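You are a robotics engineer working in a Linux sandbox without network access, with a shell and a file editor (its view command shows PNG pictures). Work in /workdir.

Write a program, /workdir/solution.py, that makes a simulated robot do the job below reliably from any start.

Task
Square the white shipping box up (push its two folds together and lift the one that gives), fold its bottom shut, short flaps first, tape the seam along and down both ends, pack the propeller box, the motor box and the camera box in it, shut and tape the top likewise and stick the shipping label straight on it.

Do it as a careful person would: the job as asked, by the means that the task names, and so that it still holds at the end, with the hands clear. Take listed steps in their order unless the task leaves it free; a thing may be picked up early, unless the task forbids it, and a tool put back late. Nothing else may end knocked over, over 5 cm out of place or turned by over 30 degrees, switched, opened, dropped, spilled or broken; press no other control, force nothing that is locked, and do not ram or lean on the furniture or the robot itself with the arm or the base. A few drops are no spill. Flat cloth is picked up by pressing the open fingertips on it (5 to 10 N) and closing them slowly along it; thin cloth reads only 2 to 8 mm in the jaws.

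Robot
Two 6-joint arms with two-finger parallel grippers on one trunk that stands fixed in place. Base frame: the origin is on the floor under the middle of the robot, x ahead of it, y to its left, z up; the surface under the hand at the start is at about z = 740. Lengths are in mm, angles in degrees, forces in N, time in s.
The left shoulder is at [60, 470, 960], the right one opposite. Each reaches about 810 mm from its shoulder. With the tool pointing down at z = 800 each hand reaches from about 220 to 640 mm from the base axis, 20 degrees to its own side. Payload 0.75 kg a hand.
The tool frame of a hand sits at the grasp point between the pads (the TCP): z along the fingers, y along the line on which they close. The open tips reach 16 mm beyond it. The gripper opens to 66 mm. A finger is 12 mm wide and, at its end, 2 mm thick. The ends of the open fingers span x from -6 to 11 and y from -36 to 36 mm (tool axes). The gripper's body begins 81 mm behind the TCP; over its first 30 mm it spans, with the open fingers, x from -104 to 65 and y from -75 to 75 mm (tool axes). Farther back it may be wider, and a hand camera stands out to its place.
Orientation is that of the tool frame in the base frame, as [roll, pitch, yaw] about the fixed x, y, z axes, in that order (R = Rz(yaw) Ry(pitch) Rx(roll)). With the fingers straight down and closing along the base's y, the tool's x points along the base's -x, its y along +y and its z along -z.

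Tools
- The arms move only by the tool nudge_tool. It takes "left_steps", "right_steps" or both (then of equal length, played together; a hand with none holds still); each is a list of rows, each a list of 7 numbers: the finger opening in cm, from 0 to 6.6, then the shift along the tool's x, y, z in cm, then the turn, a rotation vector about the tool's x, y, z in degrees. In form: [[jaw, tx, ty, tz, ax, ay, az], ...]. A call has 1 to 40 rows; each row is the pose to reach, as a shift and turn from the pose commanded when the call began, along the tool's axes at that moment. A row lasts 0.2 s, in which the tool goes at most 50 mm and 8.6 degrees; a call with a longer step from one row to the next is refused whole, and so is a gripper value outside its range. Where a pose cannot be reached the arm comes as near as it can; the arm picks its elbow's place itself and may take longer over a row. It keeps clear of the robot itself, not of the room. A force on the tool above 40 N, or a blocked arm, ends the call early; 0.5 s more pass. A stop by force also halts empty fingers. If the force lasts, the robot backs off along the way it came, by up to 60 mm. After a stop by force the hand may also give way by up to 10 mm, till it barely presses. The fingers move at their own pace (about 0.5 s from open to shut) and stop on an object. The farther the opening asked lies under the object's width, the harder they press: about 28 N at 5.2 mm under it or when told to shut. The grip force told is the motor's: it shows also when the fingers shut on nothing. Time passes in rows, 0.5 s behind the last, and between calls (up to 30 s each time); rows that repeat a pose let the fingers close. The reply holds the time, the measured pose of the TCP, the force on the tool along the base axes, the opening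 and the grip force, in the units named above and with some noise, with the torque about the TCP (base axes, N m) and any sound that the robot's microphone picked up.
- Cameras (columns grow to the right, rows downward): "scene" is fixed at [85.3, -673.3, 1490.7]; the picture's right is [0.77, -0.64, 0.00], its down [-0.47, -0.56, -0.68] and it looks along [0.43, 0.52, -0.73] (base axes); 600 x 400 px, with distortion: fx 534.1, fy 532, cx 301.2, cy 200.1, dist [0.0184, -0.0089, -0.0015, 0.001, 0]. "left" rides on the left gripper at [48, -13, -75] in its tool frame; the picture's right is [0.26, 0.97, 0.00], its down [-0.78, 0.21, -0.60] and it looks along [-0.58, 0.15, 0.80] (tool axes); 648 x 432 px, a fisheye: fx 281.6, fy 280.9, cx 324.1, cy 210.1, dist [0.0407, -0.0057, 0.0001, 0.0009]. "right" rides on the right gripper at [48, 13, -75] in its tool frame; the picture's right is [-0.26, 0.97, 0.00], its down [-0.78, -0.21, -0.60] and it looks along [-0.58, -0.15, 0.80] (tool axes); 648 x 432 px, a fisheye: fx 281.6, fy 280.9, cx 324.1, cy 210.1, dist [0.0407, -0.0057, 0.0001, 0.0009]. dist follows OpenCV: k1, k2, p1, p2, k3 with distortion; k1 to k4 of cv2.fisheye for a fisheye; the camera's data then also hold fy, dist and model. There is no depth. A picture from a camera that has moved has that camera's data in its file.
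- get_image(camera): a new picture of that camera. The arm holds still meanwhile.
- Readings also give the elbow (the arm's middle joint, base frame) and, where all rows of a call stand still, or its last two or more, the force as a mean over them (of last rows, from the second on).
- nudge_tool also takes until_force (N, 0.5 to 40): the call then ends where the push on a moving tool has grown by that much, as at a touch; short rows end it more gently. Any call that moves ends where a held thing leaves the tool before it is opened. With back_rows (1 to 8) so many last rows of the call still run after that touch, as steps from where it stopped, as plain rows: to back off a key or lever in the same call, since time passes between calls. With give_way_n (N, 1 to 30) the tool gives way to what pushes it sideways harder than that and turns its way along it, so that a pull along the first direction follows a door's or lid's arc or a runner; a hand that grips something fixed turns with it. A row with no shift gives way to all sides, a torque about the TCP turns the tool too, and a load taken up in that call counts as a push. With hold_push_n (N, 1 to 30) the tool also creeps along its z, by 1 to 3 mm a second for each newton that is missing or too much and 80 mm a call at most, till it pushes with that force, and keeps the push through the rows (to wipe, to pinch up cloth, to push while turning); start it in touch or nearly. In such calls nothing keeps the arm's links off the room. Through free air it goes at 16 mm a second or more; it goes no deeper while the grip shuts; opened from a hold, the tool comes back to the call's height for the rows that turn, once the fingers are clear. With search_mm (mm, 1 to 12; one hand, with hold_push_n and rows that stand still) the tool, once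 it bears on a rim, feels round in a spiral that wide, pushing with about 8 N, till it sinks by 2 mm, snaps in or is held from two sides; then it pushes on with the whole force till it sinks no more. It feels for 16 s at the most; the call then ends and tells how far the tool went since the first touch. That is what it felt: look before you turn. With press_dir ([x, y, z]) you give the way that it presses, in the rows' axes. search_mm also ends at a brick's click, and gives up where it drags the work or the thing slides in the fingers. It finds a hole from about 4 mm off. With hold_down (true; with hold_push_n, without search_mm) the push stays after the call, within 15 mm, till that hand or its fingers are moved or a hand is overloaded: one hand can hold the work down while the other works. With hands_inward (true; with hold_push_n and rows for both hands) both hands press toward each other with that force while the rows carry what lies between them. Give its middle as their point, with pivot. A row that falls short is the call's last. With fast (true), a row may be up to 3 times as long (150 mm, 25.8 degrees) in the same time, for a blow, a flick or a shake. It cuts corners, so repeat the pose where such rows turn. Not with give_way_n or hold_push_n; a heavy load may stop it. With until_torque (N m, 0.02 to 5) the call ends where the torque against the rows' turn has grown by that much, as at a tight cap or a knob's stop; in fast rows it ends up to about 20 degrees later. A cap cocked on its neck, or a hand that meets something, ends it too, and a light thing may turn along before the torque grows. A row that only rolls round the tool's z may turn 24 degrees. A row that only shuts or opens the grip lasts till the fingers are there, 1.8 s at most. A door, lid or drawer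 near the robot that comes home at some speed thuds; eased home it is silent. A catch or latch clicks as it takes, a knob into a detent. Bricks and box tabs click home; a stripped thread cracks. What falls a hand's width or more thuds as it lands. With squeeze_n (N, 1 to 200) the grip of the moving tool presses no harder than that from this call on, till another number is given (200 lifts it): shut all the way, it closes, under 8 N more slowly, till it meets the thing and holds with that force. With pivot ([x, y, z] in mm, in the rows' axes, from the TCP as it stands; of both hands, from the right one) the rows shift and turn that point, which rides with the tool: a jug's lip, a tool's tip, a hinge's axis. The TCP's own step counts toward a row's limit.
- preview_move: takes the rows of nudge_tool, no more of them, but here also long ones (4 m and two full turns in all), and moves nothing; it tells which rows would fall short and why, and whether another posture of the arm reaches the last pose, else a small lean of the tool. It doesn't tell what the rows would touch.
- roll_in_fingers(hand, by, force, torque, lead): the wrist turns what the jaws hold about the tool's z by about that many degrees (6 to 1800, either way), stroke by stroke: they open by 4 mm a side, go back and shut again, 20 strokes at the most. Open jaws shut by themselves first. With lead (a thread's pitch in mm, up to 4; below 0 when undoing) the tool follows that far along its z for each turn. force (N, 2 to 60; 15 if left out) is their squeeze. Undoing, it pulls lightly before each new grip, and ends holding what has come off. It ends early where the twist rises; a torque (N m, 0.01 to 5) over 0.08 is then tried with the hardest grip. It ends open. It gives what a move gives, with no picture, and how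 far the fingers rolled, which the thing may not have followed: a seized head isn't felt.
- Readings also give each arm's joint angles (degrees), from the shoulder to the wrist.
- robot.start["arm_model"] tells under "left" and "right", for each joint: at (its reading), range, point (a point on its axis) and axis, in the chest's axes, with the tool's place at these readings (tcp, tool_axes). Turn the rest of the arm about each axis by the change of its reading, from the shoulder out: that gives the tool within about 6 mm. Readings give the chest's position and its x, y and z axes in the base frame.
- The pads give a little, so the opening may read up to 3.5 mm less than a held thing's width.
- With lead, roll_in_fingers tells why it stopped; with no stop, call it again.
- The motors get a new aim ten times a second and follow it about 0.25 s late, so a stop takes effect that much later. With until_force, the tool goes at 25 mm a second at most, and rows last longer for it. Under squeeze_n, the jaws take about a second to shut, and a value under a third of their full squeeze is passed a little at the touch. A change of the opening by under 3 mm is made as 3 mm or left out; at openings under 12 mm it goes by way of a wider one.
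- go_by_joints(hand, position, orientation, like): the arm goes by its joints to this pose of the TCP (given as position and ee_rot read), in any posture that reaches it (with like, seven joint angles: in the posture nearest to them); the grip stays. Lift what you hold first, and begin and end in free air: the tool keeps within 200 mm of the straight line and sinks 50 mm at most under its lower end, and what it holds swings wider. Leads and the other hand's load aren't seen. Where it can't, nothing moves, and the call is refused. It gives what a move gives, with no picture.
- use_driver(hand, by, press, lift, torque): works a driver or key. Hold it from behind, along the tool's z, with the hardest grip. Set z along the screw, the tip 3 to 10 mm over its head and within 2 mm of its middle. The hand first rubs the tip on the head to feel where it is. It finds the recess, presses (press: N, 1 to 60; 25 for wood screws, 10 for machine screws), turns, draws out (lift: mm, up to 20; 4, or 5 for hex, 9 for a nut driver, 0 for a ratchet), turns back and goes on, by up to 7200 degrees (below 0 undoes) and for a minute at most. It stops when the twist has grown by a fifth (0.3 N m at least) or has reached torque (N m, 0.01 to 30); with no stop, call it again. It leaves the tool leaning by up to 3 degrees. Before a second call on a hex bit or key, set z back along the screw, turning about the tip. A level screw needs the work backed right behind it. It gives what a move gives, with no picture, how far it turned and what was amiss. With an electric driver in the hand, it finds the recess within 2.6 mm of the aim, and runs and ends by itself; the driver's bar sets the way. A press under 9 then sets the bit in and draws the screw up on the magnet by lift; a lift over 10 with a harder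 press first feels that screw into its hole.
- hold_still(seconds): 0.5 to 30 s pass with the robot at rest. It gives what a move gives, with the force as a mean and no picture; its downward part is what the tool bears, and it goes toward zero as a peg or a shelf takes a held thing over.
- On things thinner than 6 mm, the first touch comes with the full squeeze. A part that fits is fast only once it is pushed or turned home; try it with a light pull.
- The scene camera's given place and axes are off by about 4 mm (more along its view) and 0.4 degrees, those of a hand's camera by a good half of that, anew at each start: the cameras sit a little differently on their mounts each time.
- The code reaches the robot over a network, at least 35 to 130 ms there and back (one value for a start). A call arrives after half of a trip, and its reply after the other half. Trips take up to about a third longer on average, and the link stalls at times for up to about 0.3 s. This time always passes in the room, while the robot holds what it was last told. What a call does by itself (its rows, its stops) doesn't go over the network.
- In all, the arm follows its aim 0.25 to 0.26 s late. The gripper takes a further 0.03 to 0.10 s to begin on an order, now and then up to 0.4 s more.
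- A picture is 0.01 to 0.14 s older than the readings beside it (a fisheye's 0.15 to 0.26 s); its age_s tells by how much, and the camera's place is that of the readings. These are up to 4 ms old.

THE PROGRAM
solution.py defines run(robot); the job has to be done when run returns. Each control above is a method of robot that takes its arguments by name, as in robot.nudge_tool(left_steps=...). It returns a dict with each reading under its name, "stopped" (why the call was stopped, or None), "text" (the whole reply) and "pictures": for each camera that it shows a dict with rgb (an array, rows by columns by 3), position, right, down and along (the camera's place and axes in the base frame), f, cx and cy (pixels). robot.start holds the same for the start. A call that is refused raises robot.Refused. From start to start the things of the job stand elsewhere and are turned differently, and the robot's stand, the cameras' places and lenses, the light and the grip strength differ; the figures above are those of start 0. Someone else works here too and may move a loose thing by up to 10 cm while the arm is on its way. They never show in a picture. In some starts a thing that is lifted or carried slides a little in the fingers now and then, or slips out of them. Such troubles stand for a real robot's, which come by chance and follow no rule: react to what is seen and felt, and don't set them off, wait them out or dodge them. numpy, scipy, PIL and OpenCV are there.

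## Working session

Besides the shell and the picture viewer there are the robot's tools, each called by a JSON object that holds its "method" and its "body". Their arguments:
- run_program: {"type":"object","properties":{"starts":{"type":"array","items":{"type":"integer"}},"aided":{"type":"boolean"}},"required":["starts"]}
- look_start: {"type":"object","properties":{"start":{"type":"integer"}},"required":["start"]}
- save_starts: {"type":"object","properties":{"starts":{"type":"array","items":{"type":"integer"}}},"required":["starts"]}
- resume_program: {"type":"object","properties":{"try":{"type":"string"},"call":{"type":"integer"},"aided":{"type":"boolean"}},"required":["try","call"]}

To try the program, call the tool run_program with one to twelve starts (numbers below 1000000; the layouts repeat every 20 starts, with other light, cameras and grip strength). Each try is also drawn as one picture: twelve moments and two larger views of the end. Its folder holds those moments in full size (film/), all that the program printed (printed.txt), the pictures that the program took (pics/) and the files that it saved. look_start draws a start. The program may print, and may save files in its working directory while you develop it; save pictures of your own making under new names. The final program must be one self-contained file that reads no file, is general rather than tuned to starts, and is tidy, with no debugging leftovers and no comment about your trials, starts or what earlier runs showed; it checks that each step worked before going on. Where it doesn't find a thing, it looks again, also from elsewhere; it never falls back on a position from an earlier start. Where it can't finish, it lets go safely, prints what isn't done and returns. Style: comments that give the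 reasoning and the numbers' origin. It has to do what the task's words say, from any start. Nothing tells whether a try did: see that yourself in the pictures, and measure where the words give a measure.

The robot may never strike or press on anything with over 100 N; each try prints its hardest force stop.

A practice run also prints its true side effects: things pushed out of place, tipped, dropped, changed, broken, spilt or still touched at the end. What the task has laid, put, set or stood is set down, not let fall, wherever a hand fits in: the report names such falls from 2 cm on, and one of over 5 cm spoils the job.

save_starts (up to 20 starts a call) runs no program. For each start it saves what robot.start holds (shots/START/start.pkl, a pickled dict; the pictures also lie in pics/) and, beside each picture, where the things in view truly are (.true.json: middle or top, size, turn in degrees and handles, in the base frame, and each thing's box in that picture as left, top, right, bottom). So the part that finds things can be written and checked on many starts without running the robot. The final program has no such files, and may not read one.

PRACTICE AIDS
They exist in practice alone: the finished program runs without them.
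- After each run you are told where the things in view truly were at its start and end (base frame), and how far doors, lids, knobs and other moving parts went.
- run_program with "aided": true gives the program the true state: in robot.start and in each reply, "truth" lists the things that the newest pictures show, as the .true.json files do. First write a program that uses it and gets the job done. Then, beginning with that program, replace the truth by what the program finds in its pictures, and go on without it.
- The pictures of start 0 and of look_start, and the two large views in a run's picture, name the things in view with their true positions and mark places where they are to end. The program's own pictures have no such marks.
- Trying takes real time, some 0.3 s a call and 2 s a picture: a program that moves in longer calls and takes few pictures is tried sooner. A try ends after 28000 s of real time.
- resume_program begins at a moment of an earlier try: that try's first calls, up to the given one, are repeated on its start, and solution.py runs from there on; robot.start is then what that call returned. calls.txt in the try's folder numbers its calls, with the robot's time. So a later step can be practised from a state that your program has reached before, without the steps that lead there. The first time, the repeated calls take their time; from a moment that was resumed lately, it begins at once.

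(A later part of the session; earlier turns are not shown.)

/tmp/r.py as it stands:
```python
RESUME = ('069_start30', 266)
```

```bash
cd /workdir; cat final/7look.py final/8plan.py
```

```text
# ---------------------------------------------------------------------------------------------------------------
# Looking

# Joint angles from which the hand cameras see the whole mat. They are spread over the postures that the job needs,
# so that each joint's zero error shows, and they keep 100 mm above the table.
SURVEY = {
    "left": [(-16, 21, 112, -89, 81, -38), (-21, 12, 104, -67, 60, -105), (-54, 38, 56, -2, 91, -95), (-67, 38, 65, 17, 87, 7),
             (-39, 43, 50, -41, 91, 40), (-84, 55, 46, 63, 96, 125), (-90, 25, 86, 65, 40, 146), (-91, 8, 116, 69, 64, 90),
             (-54, -6, 131, -18, 19, 87)],
    "right": [(-24, -22, 135, 34, 90, -54), (-23, -17, 144, 62, 49, 104), (-5, 16, 114, 60, 84, 70), (60, 48, 41, 5, 80, 136),
              (61, 10, 109, -10, 34, 12), (68, -26, 152, -66, 36, -10), (45, 34, 74, -9, 111, -49), (70, 50, 52, -45, 113, -135),
              (97, 22, 104, -67, 78, -118)]}
OVERVIEW = {"left": [pose([300, 300, 1040], ry(200)), pose([370, 130, 1050], ry(180))],
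            "right": [pose([360, -500, 1040], ry(195)), pose([370, -200, 1060], ry(180))]}
# Until they are found: where things may lie on the table, and where the leaflet may stand at the nearest.
UNSEEN_THINGS = [block([500, 0, 780], [700, 1600, 100]), block([547, -150, 871], [10, 1260, 282], ry(20)), block([800, -150, 870], [410, 1260, 280])]
# A thing counts as seen if the pictures have edges along this share of its outline; chance gives less than half of it.
SEEN = 0.4


class Looker(Mover):
    """Adds the cameras, and with them the knowledge of where the things are."""

    def __init__(self, robot):
        super().__init__(robot)
        self.mounts = {h: inv(arm.told) @ told_pose(robot.start["pictures"][h]) for h, arm in self.arms.items()}
        # How far each camera sits off its given place.
        self.seats = {"scene": Unknown([4, 4, 6, 0.4, 0.4, 0.4]), **{h: Unknown([2, 2, 3.5, 0.25, 0.25, 0.25]) for h in HANDS}}
        self.wares = [Ware("propeller box", (140, 44, 30), YELLOW, (0, -40, 180, 10, 38)),
                      Ware("motor box", (52, 52, 40), RED, (41, 24, 0, 3, 0)),
                      Ware("camera box", (70, 48, 34), BLUE, (-32, 24, 180, 3, 8))]
        self.box, self.gun, self.label = Box(), Gun("tape gun"), Label("label")
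        self.feeder, self.leaflet = Feeder("label feeder"), Leaflet("leaflet")
        self.mat = None

    def shoot(self, camera):
        picture = self.robot.get_image(camera=camera)["pictures"][camera]
        T, seat, arm = told_pose(picture), self.seats[camera], self.arms.get(camera)
        if arm:
            q = arm.q = ik(camera, T @ inv(self.mounts[camera]))
        # The other arm cannot hide what a hand holds from that hand's camera.
        balls = np.vstack([true_balls(a, a.q, a.opening) for a in ([arm] if arm and arm.held else self.arms.values())])
        if arm:
            return Shot(picture, lambda: arm.pose_at(q) @ self.mounts[camera] @ nudged(seat.value), [arm.errors, seat], balls)
        return Shot(picture, lambda: T @ nudged(seat.value), [seat], balls)

    def others(self, thing):
        return [t for t in self.things if t is not thing]

    def tour(self):
        """Pictures of the whole mat, from all those survey postures that are free."""
        shots = []
        self.travel(**REST)
        for h in HANDS:
            for T in OVERVIEW[h] + [fk(h, q) for q in SURVEY[h]]:
                if not self.things or self.rehearse(self.space(), 20, lambda bot: bot.travel(**{h: T})).room > 20:
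                    self.travel(**{h: T})
                    shots.append(self.shoot(h))
            self.travel(**{h: REST[h]})
        return shots + [self.shoot("scene")]

    def survey(self):
        """Finds all things, and from them the errors of the arms and the cameras."""
        self.fixed, shots = UNSEEN_THINGS, []
        errors = [arm.errors for arm in self.arms.values()] + list(self.seats.values())
        things = [*self.wares, self.box, self.gun, self.label]
        for _ in range(2):
            shots += self.tour()
            rough_fit(shots, self.wares, errors)
            for thing in [*things, self.leaflet]:
                seek(shots, thing)
            fit(shots, things, [self.leaflet], errors)
            missing = [thing.name for thing in things if thing.met < SEEN]
            if not missing:
                break
        else:
            raise GiveUp("cannot find the " + ", ".join(missing))
        fit(shots, [self.leaflet], things, reaches=WIDE)
        self.feeder.where.expect(self.label.where.value)
        self.things = [*things, self.feeder, self.leaflet]
        cells = np.stack(np.meshgrid(np.arange(100, 900, 10), np.arange(-800, 520, 10), TABLE), axis=3)[:, :, 0]
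        kinds = np.array([shot.kind_at(shot.pixels(cells.reshape(-1, 3)).reshape(*cells.shape[:2], 2)) for shot in shots])
        green = (kinds == MAT).sum(axis=0) > 1 + 0.5 * (kinds != UNSEEN).sum(axis=0)
        green = cv2.morphologyEx(green.astype(np.uint8), cv2.MORPH_OPEN, np.ones((4, 4), np.uint8))
        self.mat = cv2.convexHull(cells[green > 0][:, :2].astype(np.float32))
        # Other work, all of it low, lies a hand's width beyond both ends of the mat.
        self.fixed = [block([500, y, TABLE], [1000, 1000, 80]) for y in (self.mat[:, 0, 1].min() - 570, self.mat[:, 0, 1].max() + 570)]

    def inside_mat(self, points):
        """How far inside the mat's edge the outermost point is. The mat ends where the table does."""
        return min(cv2.pointPolygonTest(self.mat, (float(p[0]), float(p[1])), True) for p in points)

    def viewpoint(self, hand, target):
        """A free pose from which the hand's camera sees the target, from the hand's own side and above the fingers."""
        space = self.space()
        for distance, elevation, swing, up in itertools.product((430, 370, 310), (48, 60, 75), (0, -20, 20, -45, 45), (1, -1)):
            sight = lean({"left": -60, "right": 105}[hand] + swing, 90 - elevation)
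            T = pose(target - distance * sight, axes_zx(sight, np.cross(up * Z, sight)) @ rx(-7)) @ inv(self.mounts[hand])
            if self.rehearse(space, 25, lambda bot: bot.travel(**{hand: T})).room > 25:
                return T
        return REST[hand]

    def views(self, thing):
        self.jaws(**{h: OPEN for h, arm in self.arms.items() if not arm.held})
        self.travel(**{h: self.viewpoint(h, thing.frame()[:3, 3]) for h in HANDS})
        return [self.shoot(camera) for camera in self.seats]

    def look(self, thing, *guesses):
        """Looks at a thing from both sides and takes the state that fits best. Gives the pictures.

        The guesses are copies of the thing. If none fits, they are sought all over the mat, at last from many more places.
        """
        guesses = guesses or [thing.at()]
        thing.become(guesses[0])
        shots = self.views(thing)
        for effort in range(3):
            shots += self.tour() if effort == 2 else []
            for guess in guesses:
                if effort:
                    seek(shots, guess)
                fit(shots, [guess], self.others(thing), reaches=WIDE)
            best = max(guesses, key=lambda guess: guess.met)
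            if best.met > SEEN:
                thing.become(best)
                return shots
        raise GiveUp(f"cannot find the {thing.name}")

    def arrive(self, thing, **poses):
        """Travels up to a thing and checks that it is still there. A small thing's place is measured anew from close by."""
        self.travel(**poses)
        shots = [self.shoot(camera) for camera in (*poses, "scene")]
        guess = thing.at()
        fit(shots if thing is self.box else shots[:1], [guess], self.others(thing))
        far, turned = gap(guess.frame(), thing.frame())
        if thing is self.box:
            # Either sign alone misleads: the hands hide much of the outline, and card in the shade looks as green as the mat.
            if (guess.met < 0.25 or far > 8 or turned > 4) and share(shots, thing.inner_points(), MAT) > 0.04:
                raise Hindered("the shipping box has been moved")
        elif guess.met < SEEN or far > 15:
            raise Hindered(f"the {thing.name} has been moved")
        else:
            thing.become(guess)

    def hold(self, hand, thing, grasp):
        """Checks that the hand holds the thing, and gives the grasp as the hand's camera shows it."""
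        arm = self.arms[hand]
        if arm.opening < thing.width - 8:
            raise Hindered(f"the {thing.name} is not in the fingers")
        if not thing.holder:
            thing.taken_by(arm, inv(grasp))
        shot = self.shoot(hand)
        for droop in (0, -12, 12, -24, 24):
            thing.slip.expect([0, 0, 0, 0, droop, 0])
            fit([shot], [thing], reaches=WIDE)
            if thing.met > 0.5:
                break
        thing.taken_by(arm, nudged(thing.slip.value * (thing.met > 0.5)) @ thing.in_hand)
        return inv(thing.in_hand)


# ---------------------------------------------------------------------------------------------------------------
# Planning. The arms reach little, so each stage of the work has its own place, found by rehearsing it there.
# An order is (space, action, arguments...); the space holds what the action must not touch.

AMPLE, FAIR, SCANT = 16.0, 8.0, -4.0    # room that ends a search; that needs no better place; below which nothing is tried

# The ways in which an action can be done, the plainest first.
WAYS = {
    slide: list(itertools.product((0, -45, -85, 45), ((36, -90), (44, -65), (24, -90)), itertools.product((0, -12), (1, -1)))),
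    stand_up: [(1,), (-1,)],
    carry: [(slants,) for slants in itertools.product((0, 20, -20), repeat=2)],
    crease: [(slants,) for slants in itertools.product((12, 22, 2), repeat=2)],
    fold: [(swings,) for swings in itertools.product((35, 50, 20), repeat=2)],
    tape: list(itertools.product((55, 45), (0, 25, -25))),
    flip: list(itertools.product((50, 40), (-30, -45, -15))),
    shove: list(itertools.product((0, 90), (50, 40), (-30, -45, 0))),
    flare: [(slants,) for slants in itertools.product((12, 24, 0), repeat=2)],
    stick: [(0,), (-30,), (30,)],
}


class Planner(Looker):
    def __init__(self, robot):
        super().__init__(robot)
        self.handling = self.box

    def best(self, need, space, action, *arguments):
        """The rehearsal of an order's roomiest way, or None if no way has more room than `need`."""
        best = None
        for way in WAYS.get(action, [()]):
            rehearsal = self.rehearse(space, need, action, *arguments, *way)
            if rehearsal.room > need:
                best, need = rehearsal, rehearsal.room + 2
                best.way = way
                if need > AMPLE:
                    break
        return best

    def room(self, need, orders):
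        """The least room that the orders have, or `need` if they have no more than that."""
        least = AMPLE
        for order in orders:
            best = self.best(need, *order)
            if not best:
                return need
            least = min(least, best.room)
        return least

    def do(self, action, thing, *arguments, touching=()):
        best = self.best(SCANT, self.space([thing, *touching]), action, thing, *arguments)
        if not best:
            raise Hindered(f"no room to {action.__name__.replace('_', ' ')} the {thing.name}")
        action(self, thing, *arguments, *best.way)

    def take(self, thing, hand, grasp):
        self.handling = thing
        self.do(pick, thing, hand, grasp)

    def lay(self, thing, place):
        """A thing that has turned in the fingers may have to be laid down farther from the robot."""
        order = put, thing, thing.holder.hand, inv(thing.in_hand)
        places = (shifted(place, x * X) for x in (0, 30, 60, 90))
        self.do(*order, next((T for T in places if self.best(SCANT, self.space(), *order, T)), place))
        self.handling = self.box

    def cleared(self):
        """The space that the box would have if the wares were out of its way."""
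        return self.space([self.box, *self.wares])

    def room_for(self, work, box, need=-99):
        """The room of the orders that `work` gives for this box. A corner may stand out over the table's edge a little."""
        support = self.inside_mat(box.footing()) + 40
        return min(support, self.room(need, work(box))) if support > need else need

    def site(self, work, model, around, transport, *details):
        """A copy of `model` at the place where `work` has most room and to which `transport` can bring the box.

        A coarse grid is searched from `around` outward, then the best place is improved by random steps.
        """
        space, box = self.cleared(), self.box
        start = self.best(SCANT, space, transport, box, None, *details)
        if not start:
            return None
        # Getting there need be no roomier than setting out.
        allowance = 2 + max(0, AMPLE - start.room)
        best, most, scale = model.at(*around), -60, vec(3, 3, 1)

        def places():
            grid = vec(*itertools.product(range(-6, 7), range(-5, 6), range(-3, 4))) * 9 * scale
            yield from around + grid[np.linalg.norm(grid / scale, axis=1).argsort()]
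            for reach in np.geomspace(8, 1.5, 250):
                yield best.where.value[:3] + reach * scale * self.chance.normal(size=3)

        for place in places():
            there = model.at(*place)
            room = self.room_for(work, there, most + 0.5)
            way = room > most + 0.5 and self.best(most + 0.5 - allowance, space, transport, box, there, *details)
            if way:
                best, most, passable = there, min(room, way.room + allowance), way.room > SCANT
                if most >= AMPLE:
                    break
        return best if most > SCANT and passable else None

    def grasps(self, space, need, ware, hand="left", slants=(22,), off=None):
        """The grasps with which the hand has more room than `need` to pick up the ware, the roomiest first."""
        turns = range(0, 360, 90 if ware.size[0] == ware.width else 180)
        grasps = [ware_grasp(ware, turn, slant, off) for slant in slants for turn in turns]
        rooms = [min(self.rehearse(space, need, pick, ware, hand, grasp).room, AMPLE) for grasp in grasps]
        return [grasps[k] for k in np.argsort(np.negative(rooms), kind="stable") if rooms[k] > need]

    def clear(self, orders, box):
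        """Parks the wares that lie in the way of the orders, or that could not be picked up once the box is like `box`."""
        swept = np.vstack([balls for order in orders for balls in self.best(-np.inf, *order).swept])
        for _ in range(2 * len(self.wares)):
            if not any(self.park(ware, swept, box) for ware in self.wares if not ware.packed):
                return

    def park(self, ware, swept, box):
        """Moves the ware, if need be, to a place on the far left from which it can be packed. Tells whether it did."""
        now, then = self.space([ware]), self.space([ware, self.box], [box])
        low = swept[swept[:, 2] - swept[:, 3] < TABLE + 60]

        def merit(x, y, *_):
            clearance = (np.hypot(low[:, 0] - x, low[:, 1] - y) - low[:, 3]).min(initial=999) - ware.size[0] / 2
            return min(clearance, AMPLE) + 0.2 * y

        packable = self.grasps(then, 0, ware)
        if packable and Space(ware.blocks()).gap(swept) > FAIR:
            return False
        least = merit(*ware.where.value) + 10 if packable else -np.inf
        picks = [(hand, grasp) for hand in HANDS for grasp in self.grasps(now, SCANT, ware, hand, (0, 22, 40), 0)[:2]]
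        spots = [spot for spot in itertools.product(range(230, 520, 20), range(-60, 440, 20)) if self.inside_mat([spot]) > 20]
        for spot, turn in itertools.product(sorted(spots, key=lambda spot: -merit(*spot)), range(0, 360, 45)):
            if not picks or merit(*spot) < least:
                break
            there = ware.at(*spot, turn)
            if self.inside_mat(there.solids()[0][0]) < 0 or now.gap(moved(there.frame(), ware.own_balls)) < 26:
                continue
            for hand, grasp in picks:
                if self.rehearse(now, AMPLE, put, ware, hand, grasp, there.frame()).room > AMPLE and self.grasps(then, FAIR, there):
                    self.take(ware, hand, grasp)
                    self.lay(ware, there.frame())
                    return True
        return False
```

```bash
cd /workdir; cat final/9job.py; cat src/dev.py; cat r.sh b.sh
```

```text
# ---------------------------------------------------------------------------------------------------------------
# The job

CREASED, HALF_SHUT, SHUT, FLARED = 86.0, 45.0, 90.0, -32.0    # where flaps rest after each treatment
SQUARING_PLACE, WORK_PLACE = vec(360, -60, 10), vec(360, -45, 48)    # near these, both arms reach the box best
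TRIES = 5


class Job(Planner):
    def __init__(self, robot):
        super().__init__(robot)
        self.outcomes, self.gun_home, self.skew = [], None, None
        self.jams, self.jammed, self.taped, self.labelled = 0, False, set(), False

    def change_box(self, outcomes, action, *arguments):
        """Does something to the box, and looks which of the possible outcomes has come about. Gives the pictures."""
        self.handling, self.outcomes = self.box, [*outcomes, self.box.at()]
        self.do(action, self.box, *arguments)
        return self.look_at_box()

    def look_at_box(self):
        outcomes, self.outcomes = self.outcomes, []
        return self.look(self.box, *outcomes)

    def make_room(self, work, around, transport, *details):
        """Sees to it that `work`, a function of the box that gives orders, has room: moves the box, parks the wares."""
        box = self.box
        for _ in range(3):
            room = self.room_for(work, box)
            there = room < FAIR and self.site(work, box, around, transport, *details)
            if not there or self.room_for(work, there) < room + 3:
                break
            self.clear([(self.cleared(), transport, box, there, *details), *work(there)], there)
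            self.change_box([there], transport, there, *details)
        self.clear(work(box), box)

    def gun_room(self, gun):
        return self.rehearse(self.space([self.gun]), SCANT, pick, gun, "right", GUN_GRASP).room

    def gun_spot(self):
        """The place farthest to the right at which the gun can be taken for taping."""
        for y, x, turn in itertools.product(range(-700, -400, 20), range(400, 600, 20), (10, 0, 20, 30)):
            there = self.gun.at(x, y, turn)
            if self.inside_mat(np.vstack([corners for corners, _ in there.solids()])) > 0 and self.gun_room(there) > AMPLE:
                return there
        return self.gun.at()

    def gun_is_ready(self):
        in_the_way = self.box.stance == "lying" and self.gun.where.value[1] > self.gun_spot().where.value[1] + 60
        return len(self.taped) == 2 or not in_the_way and self.gun_room(self.gun) > 0

    def gun_is_home(self):
        far, turned = gap(self.gun.frame(), self.gun_home.frame())
        return far < 25 and turned < 12

    def move_gun(self, there):
        self.take(self.gun, "right", PLAIN_GUN_GRASP)
        self.lay(self.gun, there.frame())
        self.look(self.gun)

    def open_box(self):
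        box, space = self.box, self.cleared()
        self.make_room(lambda b: [(space, open_up, b), (space, stand_up, b.at(corner=35), None)], box.where.value[:3], slide)
        self.change_box([box.at(corner=corner) for corner in (35, 25, 45, 14)], open_up)

    def stand_box(self):
        box, space = self.box, self.cleared()
        self.make_room(lambda b: [(space, stand_up, b, None)], box.where.value[:3], slide)

        def work(b):
            return [(space, carry, b, b.at(corner=90), 137)]

        there = self.site(work, box.at(corner=box.corner + 10, stance="on flaps"), SQUARING_PLACE, stand_up)
        if not there:
            raise Hindered("no room to stand the box up")
        self.clear([(space, stand_up, box, there), *work(there)], there)
        self.change_box([there, there.at(corner=box.corner), box.at(corner=2)], stand_up, there)

    def square_box(self):
        # Bent corners spring back by 47 degrees.
        box, space, bend = self.box, self.cleared(), 90 + 47 * np.sign(90 - self.box.corner)
        self.make_room(lambda b: [(space, carry, b, b.at(corner=90), bend)], SQUARING_PLACE, carry, None)
        self.change_box([box.at(corner=90), box.at(corner=80)], carry, box.at(corner=90), bend)

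    def shutting(self, box, first=0):
        """The orders that shut the box's upper end, from the `first` on, and the one that gets it away afterwards."""
        space, shut = self.cleared(), box.at(flaps=SHUT)
        return [(space, crease, box, 26), (space, fold, box), (space, tape, box, self.gun),
                (space, flip, shut, None) if box.stance == "on flaps" else (space, shove, shut, None)][first:]

    def crease_short_flaps(self):
        box = self.box
        self.make_room(self.shutting, WORK_PLACE, carry, None)
        outcomes = [box.at(flaps=[*short, *box.flaps.value[2:]]) for short in itertools.product((CREASED, 20), repeat=2)]
        self.change_box(outcomes, crease, max(14, 26 - 6 * self.jams))
        self.jammed = False

    def fold_long_flaps(self):
        box = self.box
        self.make_room(lambda b: self.shutting(b, 1), box.where.value[:3], shove)
        self.change_box([box.at(flaps=[CREASED, CREASED, *long]) for long in itertools.product((HALF_SHUT, 8), repeat=2)], fold)
        # Long flaps that stay upright have jammed on short ones that stand too high. Those get a tighter pinch.
        self.jammed = box.flaps.value[2:].min() < 28
        self.jams += self.jammed

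    def tape_seam(self):
        box, gun, place = self.box, self.gun, self.gun.frame()
        self.make_room(lambda b: self.shutting(b, 2), box.where.value[:3], shove)
        self.take(gun, "right", GUN_GRASP)
        self.outcomes = [box.at(flaps=SHUT), box.at()]
        self.do(tape, box, gun)
        box.flaps.expect(SHUT)
        self.lay(gun, place)
        shots = self.look_at_box()
        if min(share(shots, points, TAPE, outward) for points, outward in box.tape_track()) > 0.85:
            self.taped.add(box.stance)

    def turn_over(self):
        box, space = self.box, self.cleared()
        self.make_room(lambda b: self.shutting(b, 3), box.where.value[:3], shove)
        there = self.site(lambda b: [(space, carry, b, None, None)], box.at(stance="on bottom", flaps=0), WORK_PLACE, flip)
        if not there:
            raise Hindered("no room to turn the box over")
        self.clear([(space, flip, box, there)], there)
        self.change_box([there], flip, there)

    def packing(self, box):
        space = self.cleared()
        return [(space, flare, box)] * bool(box.flaps.value[2:].max() > -20) + [(space, stow, box, ware) for ware in self.wares if not ware.packed]

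    def flare_long_flaps(self):
        box = self.box
        self.make_room(self.packing, WORK_PLACE, carry, None)
        self.change_box([box.at(flaps=[0, 0, *long]) for long in itertools.product((FLARED, -10), repeat=2)], flare)

    def pack(self, ware):
        self.make_room(self.packing, WORK_PLACE, carry, None)
        grasps = self.grasps(self.space([ware]), SCANT, ware)
        if not grasps:
            raise Hindered(f"no room to pick up the {ware.name}")
        self.take(ware, "left", grasps[0])
        self.do(stow, self.box, ware)
        if not self.note_if_packed(ware, [self.shoot("left")]):
            raise Hindered(f"the {ware.name} is not to be seen in the box")
        self.look_at_box()

    def note_if_packed(self, ware, shots):
        """The smallest ware covers 8 percent of the box's floor."""
        ware.packed = share(shots, self.box.floor_points(), ware.shapes[0][1]) > 0.03
        if ware.packed:
            self.things.remove(ware)
        return ware.packed

    def stick_label(self):
        box, label, space = self.box, self.label, self.cleared()
        if not label.holder:
            free = [box, label, self.feeder, *self.wares]
            self.skew = next((skew for skew in (-30, -15, 0, -45) if self.best(FAIR, self.space(free), peel, label, skew)), -30)
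            self.make_room(lambda b: [(self.space(free, [b]), peel, label, self.skew), (space, stick, b, label, self.skew)], box.where.value[:3], shove)
            self.handling = label
            self.do(peel, label, self.skew, touching=[self.feeder])
        shots = self.change_box([], stick, label, self.skew)
        # The label hides the tape on its side of the seam.
        self.labelled = share(shots, apply(box.rim(), [(x, y, CARD) for x in (4, 10) for y in range(-40, 41, 10)]), TAPE) < 0.2
        if self.labelled:
            self.things.remove(label)

    def steps(self):
        """Each step with the test of whether it is done."""
        box, turned = self.box, self.box.stance == "on bottom"
        short, long = box.flaps.value[:2], box.flaps.value[2:]

        def shutting(end, stance, past):
            return [(f"fold the {end}'s short flaps", past or stance in self.taped or short.min() > 70 and not self.jammed, self.crease_short_flaps),
                    (f"fold the {end}'s long flaps", past or stance in self.taped or long.min() > 28, self.fold_long_flaps),
                    (f"tape the {end}", past or stance in self.taped, self.tape_seam)]

        return [("lay the tape gun ready", self.gun_is_ready(), lambda: self.move_gun(self.gun_spot())),
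                ("open the flat box", box.stance != "lying" or box.corner > 18, self.open_box),
                ("stand the box bottom up", box.stance != "lying", self.stand_box),
                ("square the box", turned or short.min() > 70 or abs(box.corner - 90) < 4, self.square_box),
                *shutting("bottom", "on flaps", turned),
                ("turn the box over", turned, self.turn_over),
                ("bend the long top flaps out", turned and (long.max() < -20 or self.wares[-1].packed), self.flare_long_flaps),
                *((f"pack the {ware.name}", ware.packed, functools.partial(self.pack, ware)) for ware in self.wares),
                *((name, turned and done, act) for name, done, act in shutting("top", "on bottom", False)),
                ("stick the label on", self.labelled, self.stick_label),
                ("put the tape gun back", self.gun_is_home(), lambda: self.move_gun(self.gun_home))]

    def let_go(self):
        """Draws both hands back from whatever they touch, and puts back what they hold."""
        for arm in self.arms.values():
            if arm.held and arm.opening < arm.held.width - 8:
                arm.held.set_free()
        self.grip(**{h: min(OPEN, arm.opening + 12) for h, arm in self.arms.items() if not arm.held})
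        for h, arm in self.arms.items():
            arm.goal = arm.pose
            if self.space().gap(self.balls(h)) < 10:
                away = shifted(arm.goal, 60 * unit(Z - 0.5 * arm.goal[:3, 2]))
                if self.rehearse(Space(self.fixed), SCANT, lambda bot: bot.travel(**{h: away})).room > SCANT:
                    self.move(**{h: away}, step=6)
        if self.handling.holder and self.handling is not self.label:
            self.lay(self.handling, self.handling.at().frame())

    def recover(self):
        """After a hindrance: lets go, and looks where the box and the thing that was being handled now are."""
        self.let_go()
        thing, shots = self.handling, self.look_at_box()
        if thing in self.wares and self.box.stance == "on bottom" and self.note_if_packed(thing, shots):
            return
        if thing is not self.box and not thing.holder:
            self.look(thing)

    def attempt(self, name, act):
        self.handling = self.box
        for action in (act, self.recover, self.recover):
            try:
                return action()
            except Hindered as why:
                print(f"While trying to {name}: {why}.")
        raise GiveUp(f"could not {name}")

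    def work(self):
        """Always takes the first step that is not done, so that one that has come undone is done again."""
        tries = collections.Counter()
        while True:
            name, act = next(((name, act) for name, done, act in self.steps() if not done), (None, None))
            if not name:
                return
            tries[name] += 1
            if tries[name] > TRIES:
                raise GiveUp(f"could not {name}")
            self.attempt(name, act)

    def run(self):
        try:
            self.take_over(*HANDS)
            self.survey()
            self.gun_home = self.gun.at()
            self.work()
            print("The box is packed, taped and labelled.")
        except (GiveUp, Hindered) as why:
            undone = [name for name, done, _ in self.steps() if not done] if self.gun_home else ["everything"]
            print(f"Giving up: {why}. Not done: {'; '.join(undone)}.")
            with contextlib.suppress(Hindered):
                self.let_go()
        with contextlib.suppress(Hindered):
            self.travel(**REST)


def run(robot):
    Job(robot).run()


# ---- development only
import pickle, time, traceback
np.set_printoptions(precision=1, suppress=True, linewidth=220)
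_out = open('out.txt', 'w'); _print = print
def log(*a): _print(*a, file=_out, flush=True)
def print(*a): _print(*a); log('PRINT', *a)
RESUME = None; VERB = False
TRUE = {'shipping box': 'white shipping box', 'tape gun': 'blue tape gun'}
class Count:
    def __init__(s, r): s.r = r; s.start = r.start; s.n = 0; s.Refused = r.Refused; s.truth = {}; s.heard = []; s.t = 0
    def __getattr__(s, k):
        f = getattr(s.r, k)
        def g(**kw):
            s.n += 1
            try: r = f(**kw)
            except s.Refused as e: log('  call', s.n, k, 'REFUSED', str(e)[:150]); raise
            s.t = r.get('t', s.t)
            if k == 'get_image':
                for x in r.get('truth') or []: s.truth[x['name']] = dict(x, n=s.n)
                return r
            extra = [l for l in r.get('text', '').split('\n') if l and not l.startswith(('t:', 'left_', 'right_', 'chest', 'left joints', 'right joints', 'stopped in')) and 'stops so far' not in l]
            s.heard += ['%d:%s' % (s.n, l[7:30]) for l in extra if l.startswith('heard')]; extra = [l for l in extra if not l.startswith('heard')]
            if r.get('stopped') or extra: log('  call', s.n, 'STOP', (r.get('stopped') or '')[:100], [e[:120] for e in extra])
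            return r
        return g
class Pick(pickle.Pickler):
    def persistent_id(s, o):
        if isinstance(o, Count): return 'robot'
        if isinstance(o, type) and globals().get(o.__name__) is o: return o.__name__
class Unpick(pickle.Unpickler):
    def persistent_load(s, k): return None if k == 'robot' else globals()[k]
_share = share
def share(shots, points, colour, outward=None):
    v = _share(shots, points, colour, outward)
    if colour == MAT or v < 0.9: log('    share', colour, len(points), '%.2f' % v)
    return v
class Dev(Job):
    def look_at_box(s):
        shots = super().look_at_box()
        if s.box.flaps.value.min() > 80:
            rim = s.box.rim()
            log('    tape', *[''.join('.+#'[int(2.99 * _share(shots, apply(rim, [(x, side * 113.5, z) for x in (-9, 0, 9)]), TAPE, side * rim[:3, 1]))] for z in range(-2, -75, -5)) for side in (-1, 1)],
                ''.join('.+#'[int(2.99 * _share(shots, apply(rim, [(x, y, CARD) for x in (-9, 9)]), TAPE, Z))] for y in range(-108, 109, 6)))
        return shots
    def n(s): return s.robot.n
    def shoot(s, camera):
        shot = super().shoot(camera); shot.n = s.n(); shot.camera = camera
        s.__dict__.setdefault('cams', {})[s.n()] = (camera, shot.frames()[0], np.vstack([true_balls(a, a.q, a.opening) for a in s.arms.values()])); return shot
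    def tell(s, thing):
        tr = s.robot.truth; fresh = lambda k: tr[k] if k in tr and tr[k]['n'] > s.n() - 4 else None
        if thing is s.box:
            a = ' '.join(''.join(w[0] for w in k.replace('white shipping ', '').split()[1:3]).upper() + '=%.0f' % v['now'] for k, v in sorted(tr.items()) if 'now' in v and fresh(k) and abs(v['now']) > 3)
            t = fresh('white shipping box'); off = ''
            if t:
                W = [T @ [CARD / 2, 0, 0, 1] for T in thing.frames()[6::3]]
                d = min((w[:3] - t['centre'] for w in W), key=np.linalg.norm); off = 'off %s yaw %s tilt %s' % (d, t.get('yaw'), t.get('tilt'))
            return '%s %s fl %s met %.2f | %s %s' % (thing.stance, thing.where.value, thing.flaps.value.round(), thing.met, off, a)
        t = fresh(next((k for k in tr if thing.name in k and (thing.name != 'label' or k.endswith('label'))), ''))
        T = thing.frame()
        return '%s %s %.1f met %.2f | %s' % (thing.name, T[:3, 3], heading(T[:, 0]), thing.met, 'off %s yaw %s tilt %s' % (T[:3, 3] - t['centre'], t.get('yaw'), t.get('tilt')) if t else '')
    def look(s, thing, *g):
        shots = super().look(thing, *g); thing.met = max([x.met for x in g] or [-1])
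        log('  ', s.n(), 'look', s.tell(thing), *(['%.2f' % x.met for x in g] if VERB else [])); s.dump(); return shots
    def arrive(s, thing, **poses):
        super().arrive(thing, **poses)
        if thing is not s.box and VERB: log('  ', s.n(), 'arrive', s.tell(thing))
    def hold(s, hand, thing, grasp):
        r = super().hold(hand, thing, grasp); D = inv(grasp) @ r
        if VERB or thing.met < 0.5 or (np.array(gap(grasp, r)) > [5, 5]).any(): log('  ', s.n(), 'hold', s.tell(thing), 'moved', D[:3, 3], logr(D[:3, :3]))
        return r
    def do(s, action, thing, *args, touching=()):
        b = s.best(-200, s.space([thing, *touching]), action, thing, *args); n = s.n()
        log(' ', n, action.__name__, thing.name[:6], *(['room %.0f' % b.room, b.way] if b else ['NO ROOM']), *[a.where.value for a in args if isinstance(a, Box)])
        try: super().do(action, thing, *args, touching=touching)
        finally:
            if s.robot.heard: log('    heard', ' '.join(s.robot.heard)); s.robot.heard = []
    def dump(s): pickle.dump(s.__dict__.get('cams'), open('cams.pkl', 'wb'))
    def attempt(s, name, act):
        with open('state%d.pkl' % s.n(), 'wb') as f: Pick(f).dump(s.__dict__)
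        log('STEP', s.n(), name, 't=%.0f cpu=%.0f' % (s.robot.t, time.process_time()))
        if name == STOP_AT: raise SystemExit
        return super().attempt(name, act)
    def take_over(s, *hands):
        if not (RESUME and s.n() == RESUME[1]): super().take_over(*hands)
    def work(s):
        if RESUME: s.gun_home = s.home
        super().work()
    def survey(s):
        if RESUME: return
        super().survey()
        log('  survey', *['%.2f' % t.met for t in s.things[:6]], s.box.where.value, *[s.arms[h].errors.value[:6] for h in HANDS])
STOP_AT = None
def run(robot):
    job = Dev.__new__(Dev) if RESUME else Dev(Count(robot))
    if RESUME:
        d = Unpick(open('/workdir/runs/%s/state%d.pkl' % RESUME, 'rb')).load(); d['robot'] = Count(robot); job.__dict__.update(dict(jams=0, jammed=False, skew=None), **d); job.robot.n = RESUME[1]
        for a in job.arms.values(): a.jaw_sent = a.jaw
        Dev.home = job.gun_home
    try: job.run()
    except SystemExit: pass
    except Exception: log(traceback.format_exc())
    job.dump(); log('END', job.n(), 't=%.0f cpu=%.0f' % (job.robot.t, time.process_time()))
#!/bin/bash
# r.sh [run call [stop_at]]: dev build
cd /workdir; : > /tmp/r.py
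[ -n "$1" ] && [ "$1" != - ] && echo "RESUME = ('$(basename $(ls -d runs/$1*|head -1))', $2)" >> /tmp/r.py
[ -n "$3" ] && echo "STOP_AT = \"$3\"" >> /tmp/r.py
./b.sh final/*.py src/dev.py /tmp/r.py $EXTRA
#!/bin/bash
cd /workdir; cat "$@" > solution.py; python3 -m py_compile solution.py && echo built $(wc -l < solution.py)
```

```bash
cd /workdir; cat final/4see.py
```

```text
# ---------------------------------------------------------------------------------------------------------------
# Seeing. Things are convex solids of known size and colour. Their outlines are matched to the edges in the
# pictures, and one least-squares fit places the things and the cameras (and so corrects the arms' readings).

MAT, WHITE, YELLOW, RED, BLUE, ORANGE, OTHER, UNSEEN, BROWN = range(9)
TAPE = ORANGE, YELLOW, BROWN    # in the shade it is paler, and in the mat's green light less red


def project(cam, pose_cam, pts):
    """Pixels of base-frame points; NaN for those that the lens does not show."""
    p = apply(inv(pose_cam), np.atleast_2d(pts))
    k = cam["dist"]
    if cam["model"] == "fisheye":
        r = np.maximum(np.hypot(p[:, 0], p[:, 1]), 1e-9)
        t = np.arctan2(r, p[:, 2])
        t2 = t * t
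        s = t * (1 + t2 * (k[0] + t2 * (k[1] + t2 * (k[2] + t2 * k[3])))) / r
        x, y = p[:, 0] * s, p[:, 1] * s
    else:
        z = np.maximum(p[:, 2], 1.0)
        a, b = np.clip(p[:, 0] / z, -1.5, 1.5), np.clip(p[:, 1] / z, -1.5, 1.5)
        r2 = a * a + b * b
        s = 1 + r2 * (k[0] + r2 * (k[1] + r2 * k[4]))
        x = a * s + 2 * k[2] * a * b + k[3] * (r2 + 2 * a * a)
        y = b * s + k[2] * (r2 + 2 * b * b) + 2 * k[3] * a * b
    return np.column_stack([cam["f"] * x + cam["cx"], cam["fy"] * y + cam["cy"]])


def rays(cam, pose_cam, px):
    px = np.asarray(px, float).reshape(-1, 1, 2)
    K = np.array([[cam["f"], 0, cam["cx"]], [0, cam["fy"], cam["cy"]], [0, 0, 1]])
    undistort = cv2.fisheye.undistortPoints if cam["model"] == "fisheye" else cv2.undistortPoints
    n = undistort(px, K, np.asarray(cam["dist"], float)).reshape(-1, 2)
    d = np.column_stack([n, np.ones(len(n))])
    return d / np.linalg.norm(d, axis=1, keepdims=True) @ pose_cam[:3, :3].T


def told_pose(cam):
    R = np.column_stack([cam["right"], cam["down"], cam["along"]])
    u, _, vt = np.linalg.svd(R)
    return pose(cam["position"], u @ vt)


def colours(rgb):
    """Colour class of each pixel. Logarithms of channel ratios do not change with brightness."""
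    level = np.log(cv2.GaussianBlur(rgb, (0, 0), 0.8).astype(np.float32) + 4)
    green = level[..., 1]
    r, b = level[..., 0] - green, level[..., 2] - green
    mat = (r + b < -0.25) & (r + b > -0.7) & (np.abs(r - b + 0.13) < 0.33)
    lit = green > 3.5
    shade = np.median(green[mat & lit]) if (mat & lit).sum() > 3000 else 4.7
    kinds = {MAT: mat & lit,
             WHITE: (np.abs(r + b) < 0.2) & (np.abs(r - b) < 0.33) & (green > shade - 0.1),
             YELLOW: (b < -0.5) & (r < -0.27 * b) & (r > -0.2),
             ORANGE: (b < -0.47) & (r > -0.27 * b) & (r < -0.9 * b),
             RED: (r > 0.35) & (b > -0.4 * r) & (b < 0.3),
             BLUE: (b - r > 0.6) & (b > 0.22),
             BROWN: (r - b > 0.42) & (r > 0) & lit}
    return np.select(list(kinds.values()), list(kinds), OTHER).astype(np.uint8)


class Shot:
    """A picture, and the camera's pose as a function of the unknowns. `balls` cover the robot."""

    def __init__(self, picture, carrier, unknowns, balls):
        self.lens, self.rgb, self.carrier = picture, picture["rgb"], carrier
        self.play = Unknown([0.7] * 3 + [0.12] * 3)
        self.unknowns = [*unknowns, self.play]
        height, width = self.rgb.shape[:2]
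        coarse = np.mgrid[2:height:4, 2:width:4][::-1].transpose(1, 2, 0)
        T = self.frames()[0]
        sight = rays(picture, T, coarse)
        balls = balls[np.linalg.norm(balls[:, :3] - T[:3, 3], axis=1) > balls[:, 3] + 12]
        to_ball = balls[:, :3] - T[:3, 3]
        distance = np.linalg.norm(to_ball, axis=1)
        cover = np.cos(np.arcsin(balls[:, 3] / distance) + np.radians(1.5))
        hidden = (sight @ (to_ball.T / distance) > cover).any(axis=1)
        # The fisheyes are black beyond some 63 degrees from their axis.
        hidden |= sight @ T[:3, 2] < np.cos(np.radians(61))
        self.kind = colours(self.rgb)
        self.kind[cv2.resize(hidden.reshape(coarse.shape[:2]).astype(np.uint8), (width, height), interpolation=cv2.INTER_NEAREST) > 0] = UNSEEN

    def frames(self):
        return [self.carrier() @ nudged(self.play.value)]

    def pixels(self, points):
        return project(self.lens, self.frames()[0], points)

    def kind_at(self, px):
        px = np.clip(px, -9, 9999).astype(np.float32)
        return cv2.remap(self.kind, px[..., 0], px[..., 1], cv2.INTER_NEAREST, borderValue=UNSEEN)


def outline(corners, eye):
    """The silhouette of a convex solid: its corners from the eye, and outward normals of the planes through its sides."""
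    sight = corners - eye
    middle = sight.mean(axis=0)
    flat = sight @ axes_zx(middle, [0.3, 0.9, 0.1])
    flat = 1000 * flat[:, :2] / np.maximum(flat[:, 2:], 5)
    ring = sight[cv2.convexHull(flat.astype(np.float32), returnPoints=False).ravel()]
    normals = np.cross(ring, np.roll(ring, -1, axis=0))
    normals /= np.maximum(np.linalg.norm(normals, axis=1, keepdims=True), 1e-9)
    return ring, normals * -np.sign(normals @ middle)[:, None]


def within(normals, sight):
    return (sight @ normals.T < 0).all(axis=1)


def border(inside, outside):
    """Where along lines of half-pixel steps the one kind lies 2.5 to 4 pixels before and the other as far after."""
    return inside[:, :-16] & inside[:, 3:-13] & outside[:, 16:] & outside[:, 13:-3]


def edge_matches(shot, things, others, reach):
    """Samples the things' outlines and seeks each sample's edge up to `reach` pixels along its normal.

    Gives per thing: the solid's number, the point, its normal, and how far out the edge was seen (pixels; NaN if not).
    """
    T, f = shot.frames()[0], shot.lens["f"]
    eye = T[:3, 3]
    cones = [(thing, k, colour, *outline(corners, eye)) for thing in [*things, *others] for k, (corners, colour) in enumerate(thing.solids())]
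    found = {}
    for thing in things:
        parts = []
        for owner, k, colour, ring, normals in cones:
            if owner is thing:
                side = np.roll(ring, -1, axis=0) - ring
                ends = np.cumsum(np.linalg.norm(np.cross(ring, side), axis=1) / (ring ** 2).sum(axis=1) * f)
                along = np.interp(np.arange(2.0, ends[-1], 4.0), np.r_[0, ends], np.arange(len(ends) + 1))
                i = along.astype(int)
                parts.append(np.column_stack([ring[i] + (along - i)[:, None] * side[i], normals[i], np.tile([k, colour], (len(i), 1))]))
        sight, normal, (solid, colour) = (lambda a: (a[:, :3], a[:, 3:6], a[:, 6:].T.astype(int)))(np.vstack(parts))
        pixel = np.linalg.norm(sight, axis=1, keepdims=True) / f
        free = sight @ T[:3, 2] > 0.3 * f * pixel[:, 0]
        for out in (0.3, 4 + reach / 2):
            for cone in cones:
                free &= ~within(cone[4], sight + out * pixel * normal)
        px = project(shot.lens, T, eye + sight)
        free &= shot.kind_at(px[None])[0] != UNSEEN if len(px) else free
        if free.sum() < 3:
            continue
        sight, normal, solid, colour, pixel, px = (a[free] for a in (sight, normal, solid, colour, pixel, px))
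        across = project(shot.lens, T, eye + sight + pixel * normal) - px
        steps = np.arange(-reach - 4, reach + 4.1, 0.5)
        line = (px[:, None] + across[:, None] * steps[:, None]).astype(np.float32)
        kind = shot.kind_at(line)
        own = kind == colour[:, None]
        # White card in the shade has no colour of its own, but it still stands out against the mat.
        edge = border(own, ~own & (kind != UNSEEN)) | border(own | (kind == OTHER), kind == MAT) & (colour[:, None] == WHITE)
        rgb = cv2.remap(shot.rgb, line[..., 0], line[..., 1], cv2.INTER_LINEAR).astype(np.float32)
        change = np.linalg.norm(rgb[:, 10:-6] - rgb[:, 6:-10], axis=2)
        steps = steps[8:-8]
        score = change * edge * np.exp(-(steps / reach) ** 2)
        rows, j = np.arange(len(px)), np.clip(score.argmax(axis=1), 1, len(steps) - 2)
        before, peak, after = (change[rows, j + d] for d in (-1, 0, 1))
        offset = steps[j] + 0.5 * np.clip(0.5 * (before - after) / np.minimum(before - 2 * peak + after, -1e-3), -1, 1)
        good = (score.max(axis=1) > 8) & (peak >= np.maximum(before, after) - 2)
        found[thing] = (solid, eye + sight, normal, np.where(good, offset, np.nan))
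    return found


def twists(owner, columns, size):
    """How the owner's frames shift and turn (about the origin) with each of the free unknowns."""
    back = np.array([inv(T) for T in owner.frames()])
    out = np.zeros((len(back), 6, size))
    for unknown in owner.unknowns:
        for k, column in enumerate(columns.get(unknown, ())):
            unknown.value[k] += 1e-3
            D = (np.array(owner.frames()) @ back - np.eye(4)) / 1e-3
            unknown.value[k] -= 1e-3
            out[:, :, column] = np.column_stack([D[:, :3, 3], D[:, 2, 1], D[:, 0, 2], D[:, 1, 0]])
    return out


def adjust(matches, free, scatter):
    """One robust Gauss-Newton step on the `free` unknowns. `matches` holds what edge_matches gave for each shot."""
    ends = np.cumsum([len(u.value) for u in free])
    columns = {u: range(end - len(u.value), end) for u, end in zip(free, ends)}
    moves = {thing: twists(thing, columns, ends[-1]) for thing in {t for found in matches.values() for t in found}}
    J, offsets = [np.zeros((0, ends[-1]))], [np.zeros(0)]
    for shot, found in matches.items():
        eye, camera = shot.frames()[0][:3, 3], twists(shot, columns, ends[-1])
        for thing, match in found.items():
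            solid, point, normal, offset = (a[np.isfinite(match[3])] for a in match)
            slope = normal * shot.lens["f"] / np.linalg.norm(point - eye, axis=1, keepdims=True)
            J.append(np.einsum("ni,nik->nk", np.hstack([slope, np.cross(point, slope)]), (moves[thing] - camera)[solid]))
            offsets.append(offset)
    J, offsets = np.vstack(J), np.concatenate(offsets)
    firm = np.concatenate([u.spread for u in free]) ** -2.0
    pull = firm * np.concatenate([u.expected - u.value for u in free])
    step = np.zeros(ends[-1])
    for soft in scatter * vec(4, 2, 1.4, 1, 1):
        weight = 1 / (soft ** 2 + (offsets - J @ step) ** 2) / 3
        normal_matrix = J.T @ (weight[:, None] * J) + np.diag(firm)
        step = np.linalg.solve(normal_matrix, J.T @ (weight * offsets) + pull)
    doubt = np.sqrt(np.diag(np.linalg.inv(normal_matrix)))
    for u in free:
        u.value += step[columns[u]]
        u.doubt = doubt[columns[u]]


# How far (pixels) the edges are sought in each round of a fit.
NEAR, WIDE = (14, 10, 7, 5, 3, 3), (28, 20, 14, 10, 7, 5, 3, 3)


def fit(shots, things, others=(), also=(), reaches=NEAR):
    """Fits the things (and the unknowns in `also`) to the shots; each then has the share of its outline that was met."""
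    free = [u for thing in things for u in thing.unknowns] + [shot.play for shot in shots] + list(also)
    for reach in reaches:
        matches = {shot: edge_matches(shot, things, others, reach) for shot in shots}
        adjust(matches, free, max(0.5, reach / 7))
    for thing in things:
        offsets = np.concatenate([found[thing][3] for found in matches.values() if thing in found] + [np.full(10, np.nan)])
        thing.met = np.mean(np.abs(np.nan_to_num(offsets, nan=9)) < 1.5)


def seek(shots, thing, cell=4.0):
    """Puts the thing where its cross-sections have its colour in all shots and their surroundings have not."""
    turns = thing.turns
    thing.where.value[:3] = 0
    solids = thing.solids()
    rim = int(max(np.linalg.norm(corners[:, :2], axis=1).max() for corners, _ in solids) / cell) + 7
    xs, ys = (np.arange(low - rim * cell, high + rim * cell, cell) for low, high in thing.region)
    scores = np.zeros((len(turns), len(xs), len(ys)), np.float32)
    for z, colour in thing.levels:
        grid = np.stack([*np.meshgrid(xs, ys, indexing="ij"), np.full(scores.shape[1:], z)], axis=2).reshape(-1, 3)
        votes, voters = np.full(scores.shape[1:], 0.1, np.float32), np.full(scores.shape[1:], 0.3, np.float32)
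        for shot in shots:
            kind = shot.kind_at(shot.pixels(grid).reshape(len(xs), len(ys), 2))
            votes += (kind == colour) | (kind == OTHER) & thing.shaded
            voters += kind != UNSEEN
        section = []
        for corners in (corners for corners, c in solids if c == colour):
            height = corners[:, 2] - z
            section += [p for p, h in zip(corners, height) if abs(h) < 7]
            section += [a + (b - a) * ha / (ha - hb) for a, ha in zip(corners, height) for b, hb in zip(corners, height) if ha < 0 < hb]
        for k, turn in enumerate(turns):
            ring = cv2.convexHull(np.round(16 * ((np.array(section) @ rz(turn).T)[:, 1::-1] / cell + rim)).astype(np.int32))
            body = cv2.fillConvexPoly(np.zeros((2 * rim + 1,) * 2, np.uint8), ring, 1, shift=4)
            around = cv2.dilate(body, np.ones((9, 9), np.uint8)) - body
            inner = body - cv2.erode(body, np.ones((13, 13), np.uint8))
            scores[k] += cv2.filter2D((votes / voters) ** 2, -1, inner / inner.sum() - around / around.sum())
    scores = scores[:, rim:-rim, rim:-rim] / len(thing.levels)
    k, i, j = np.unravel_index(scores.argmax(), scores.shape)
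    thing.where.expect([xs[i + rim], ys[j + rim], turns[k], *thing.where.value[3:]])


def blobs(shot, thing):
    """Sight lines (camera axes) to patches on the mat that have the thing's colour and about its size."""
    (corners, colour), T = thing.shapes[0], shot.frames()[0]
    patch = cv2.morphologyEx((shot.kind == colour).astype(np.uint8), cv2.MORPH_CLOSE, np.ones((5, 5), np.uint8))
    found = []
    for contour in cv2.findContours(patch, cv2.RETR_EXTERNAL, cv2.CHAIN_APPROX_SIMPLE)[0]:
        moments = cv2.moments(cv2.convexHull(contour))
        if moments["m00"] < 100:
            continue
        px = vec(moments["m10"], moments["m01"]) / moments["m00"]
        sight = rays(shot.lens, T, px)[0]
        distance = (thing.height - T[2, 3]) / min(sight[2], -0.05)
        ring = contour[:, 0] - px
        around = shot.kind_at((px + ring * (1 + 5 / np.linalg.norm(ring + 1e-3, axis=1, keepdims=True)))[None])
        area = moments["m00"] * (distance / shot.lens["f"]) ** 2 / np.prod(np.ptp(corners, axis=0)[:2])
        if np.mean(around == MAT) > 0.6 and 0.5 < area < 2.5 and distance < 1100:
            found.append((sight @ T[:3, :3], T[:3, 3] + distance * sight))
    return found


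def rough_fit(shots, goods, unknowns):
    """A first correction of the readings, which may be 8 degrees off, from the middles of the coloured boxes."""
    seen = {(shot, thing): blobs(shot, thing) for shot in shots for thing in goods}
    for thing in goods:
        spots = np.array([spot[:2] for shot in shots for _, spot in seen[shot, thing]]).reshape(-1, 2)
        spots = spots[(np.abs(spots - [400, 150]) < [300, 350]).all(axis=1)]
        if len(spots):
            support = np.exp(-np.linalg.norm(spots[:, None] - spots, axis=2) ** 2 / 60 ** 2).sum(axis=1)
            thing.where.expect([*spots[support.argmax()], 0])
    for gate in (80, 50, 30, 20, 12):
        matches = {shot: {} for shot in shots}
        for (shot, thing), patches in seen.items():
            T, middle = shot.frames()[0], thing.frame()[:3, 3]
            axes = axes_zx(middle - T[:3, 3], T[:3, 0])
            for sight, _ in patches:
                offset = shot.lens["f"] * (T[:3, :3] @ sight) @ axes[:, :2]
                if np.linalg.norm(offset) < gate:
                    matches[shot][thing] = (np.zeros(2, int), np.array([middle, middle]), axes[:, :2].T, offset)
        adjust(matches, [thing.where for thing in goods] + unknowns, gate / 10)


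def share(shots, points, colour, outward=None):
    """The share of the points that have this colour (or one of these) in some shot, among those that any shot shows.

    Points on a face with the normal `outward` count only in the shots that face it.
    """
    facing = [shot for shot in shots if outward is None or unit(shot.frames()[0][:3, 3] - points.mean(axis=0)) @ outward > 0.3]
    kinds = np.array([shot.kind_at(shot.pixels(points)[None])[0] for shot in facing] + [np.full(len(points), UNSEEN)])
    return np.isin(kinds, colour).any(axis=0).sum() / max((kinds != UNSEEN).any(axis=0).sum(), 1)
```

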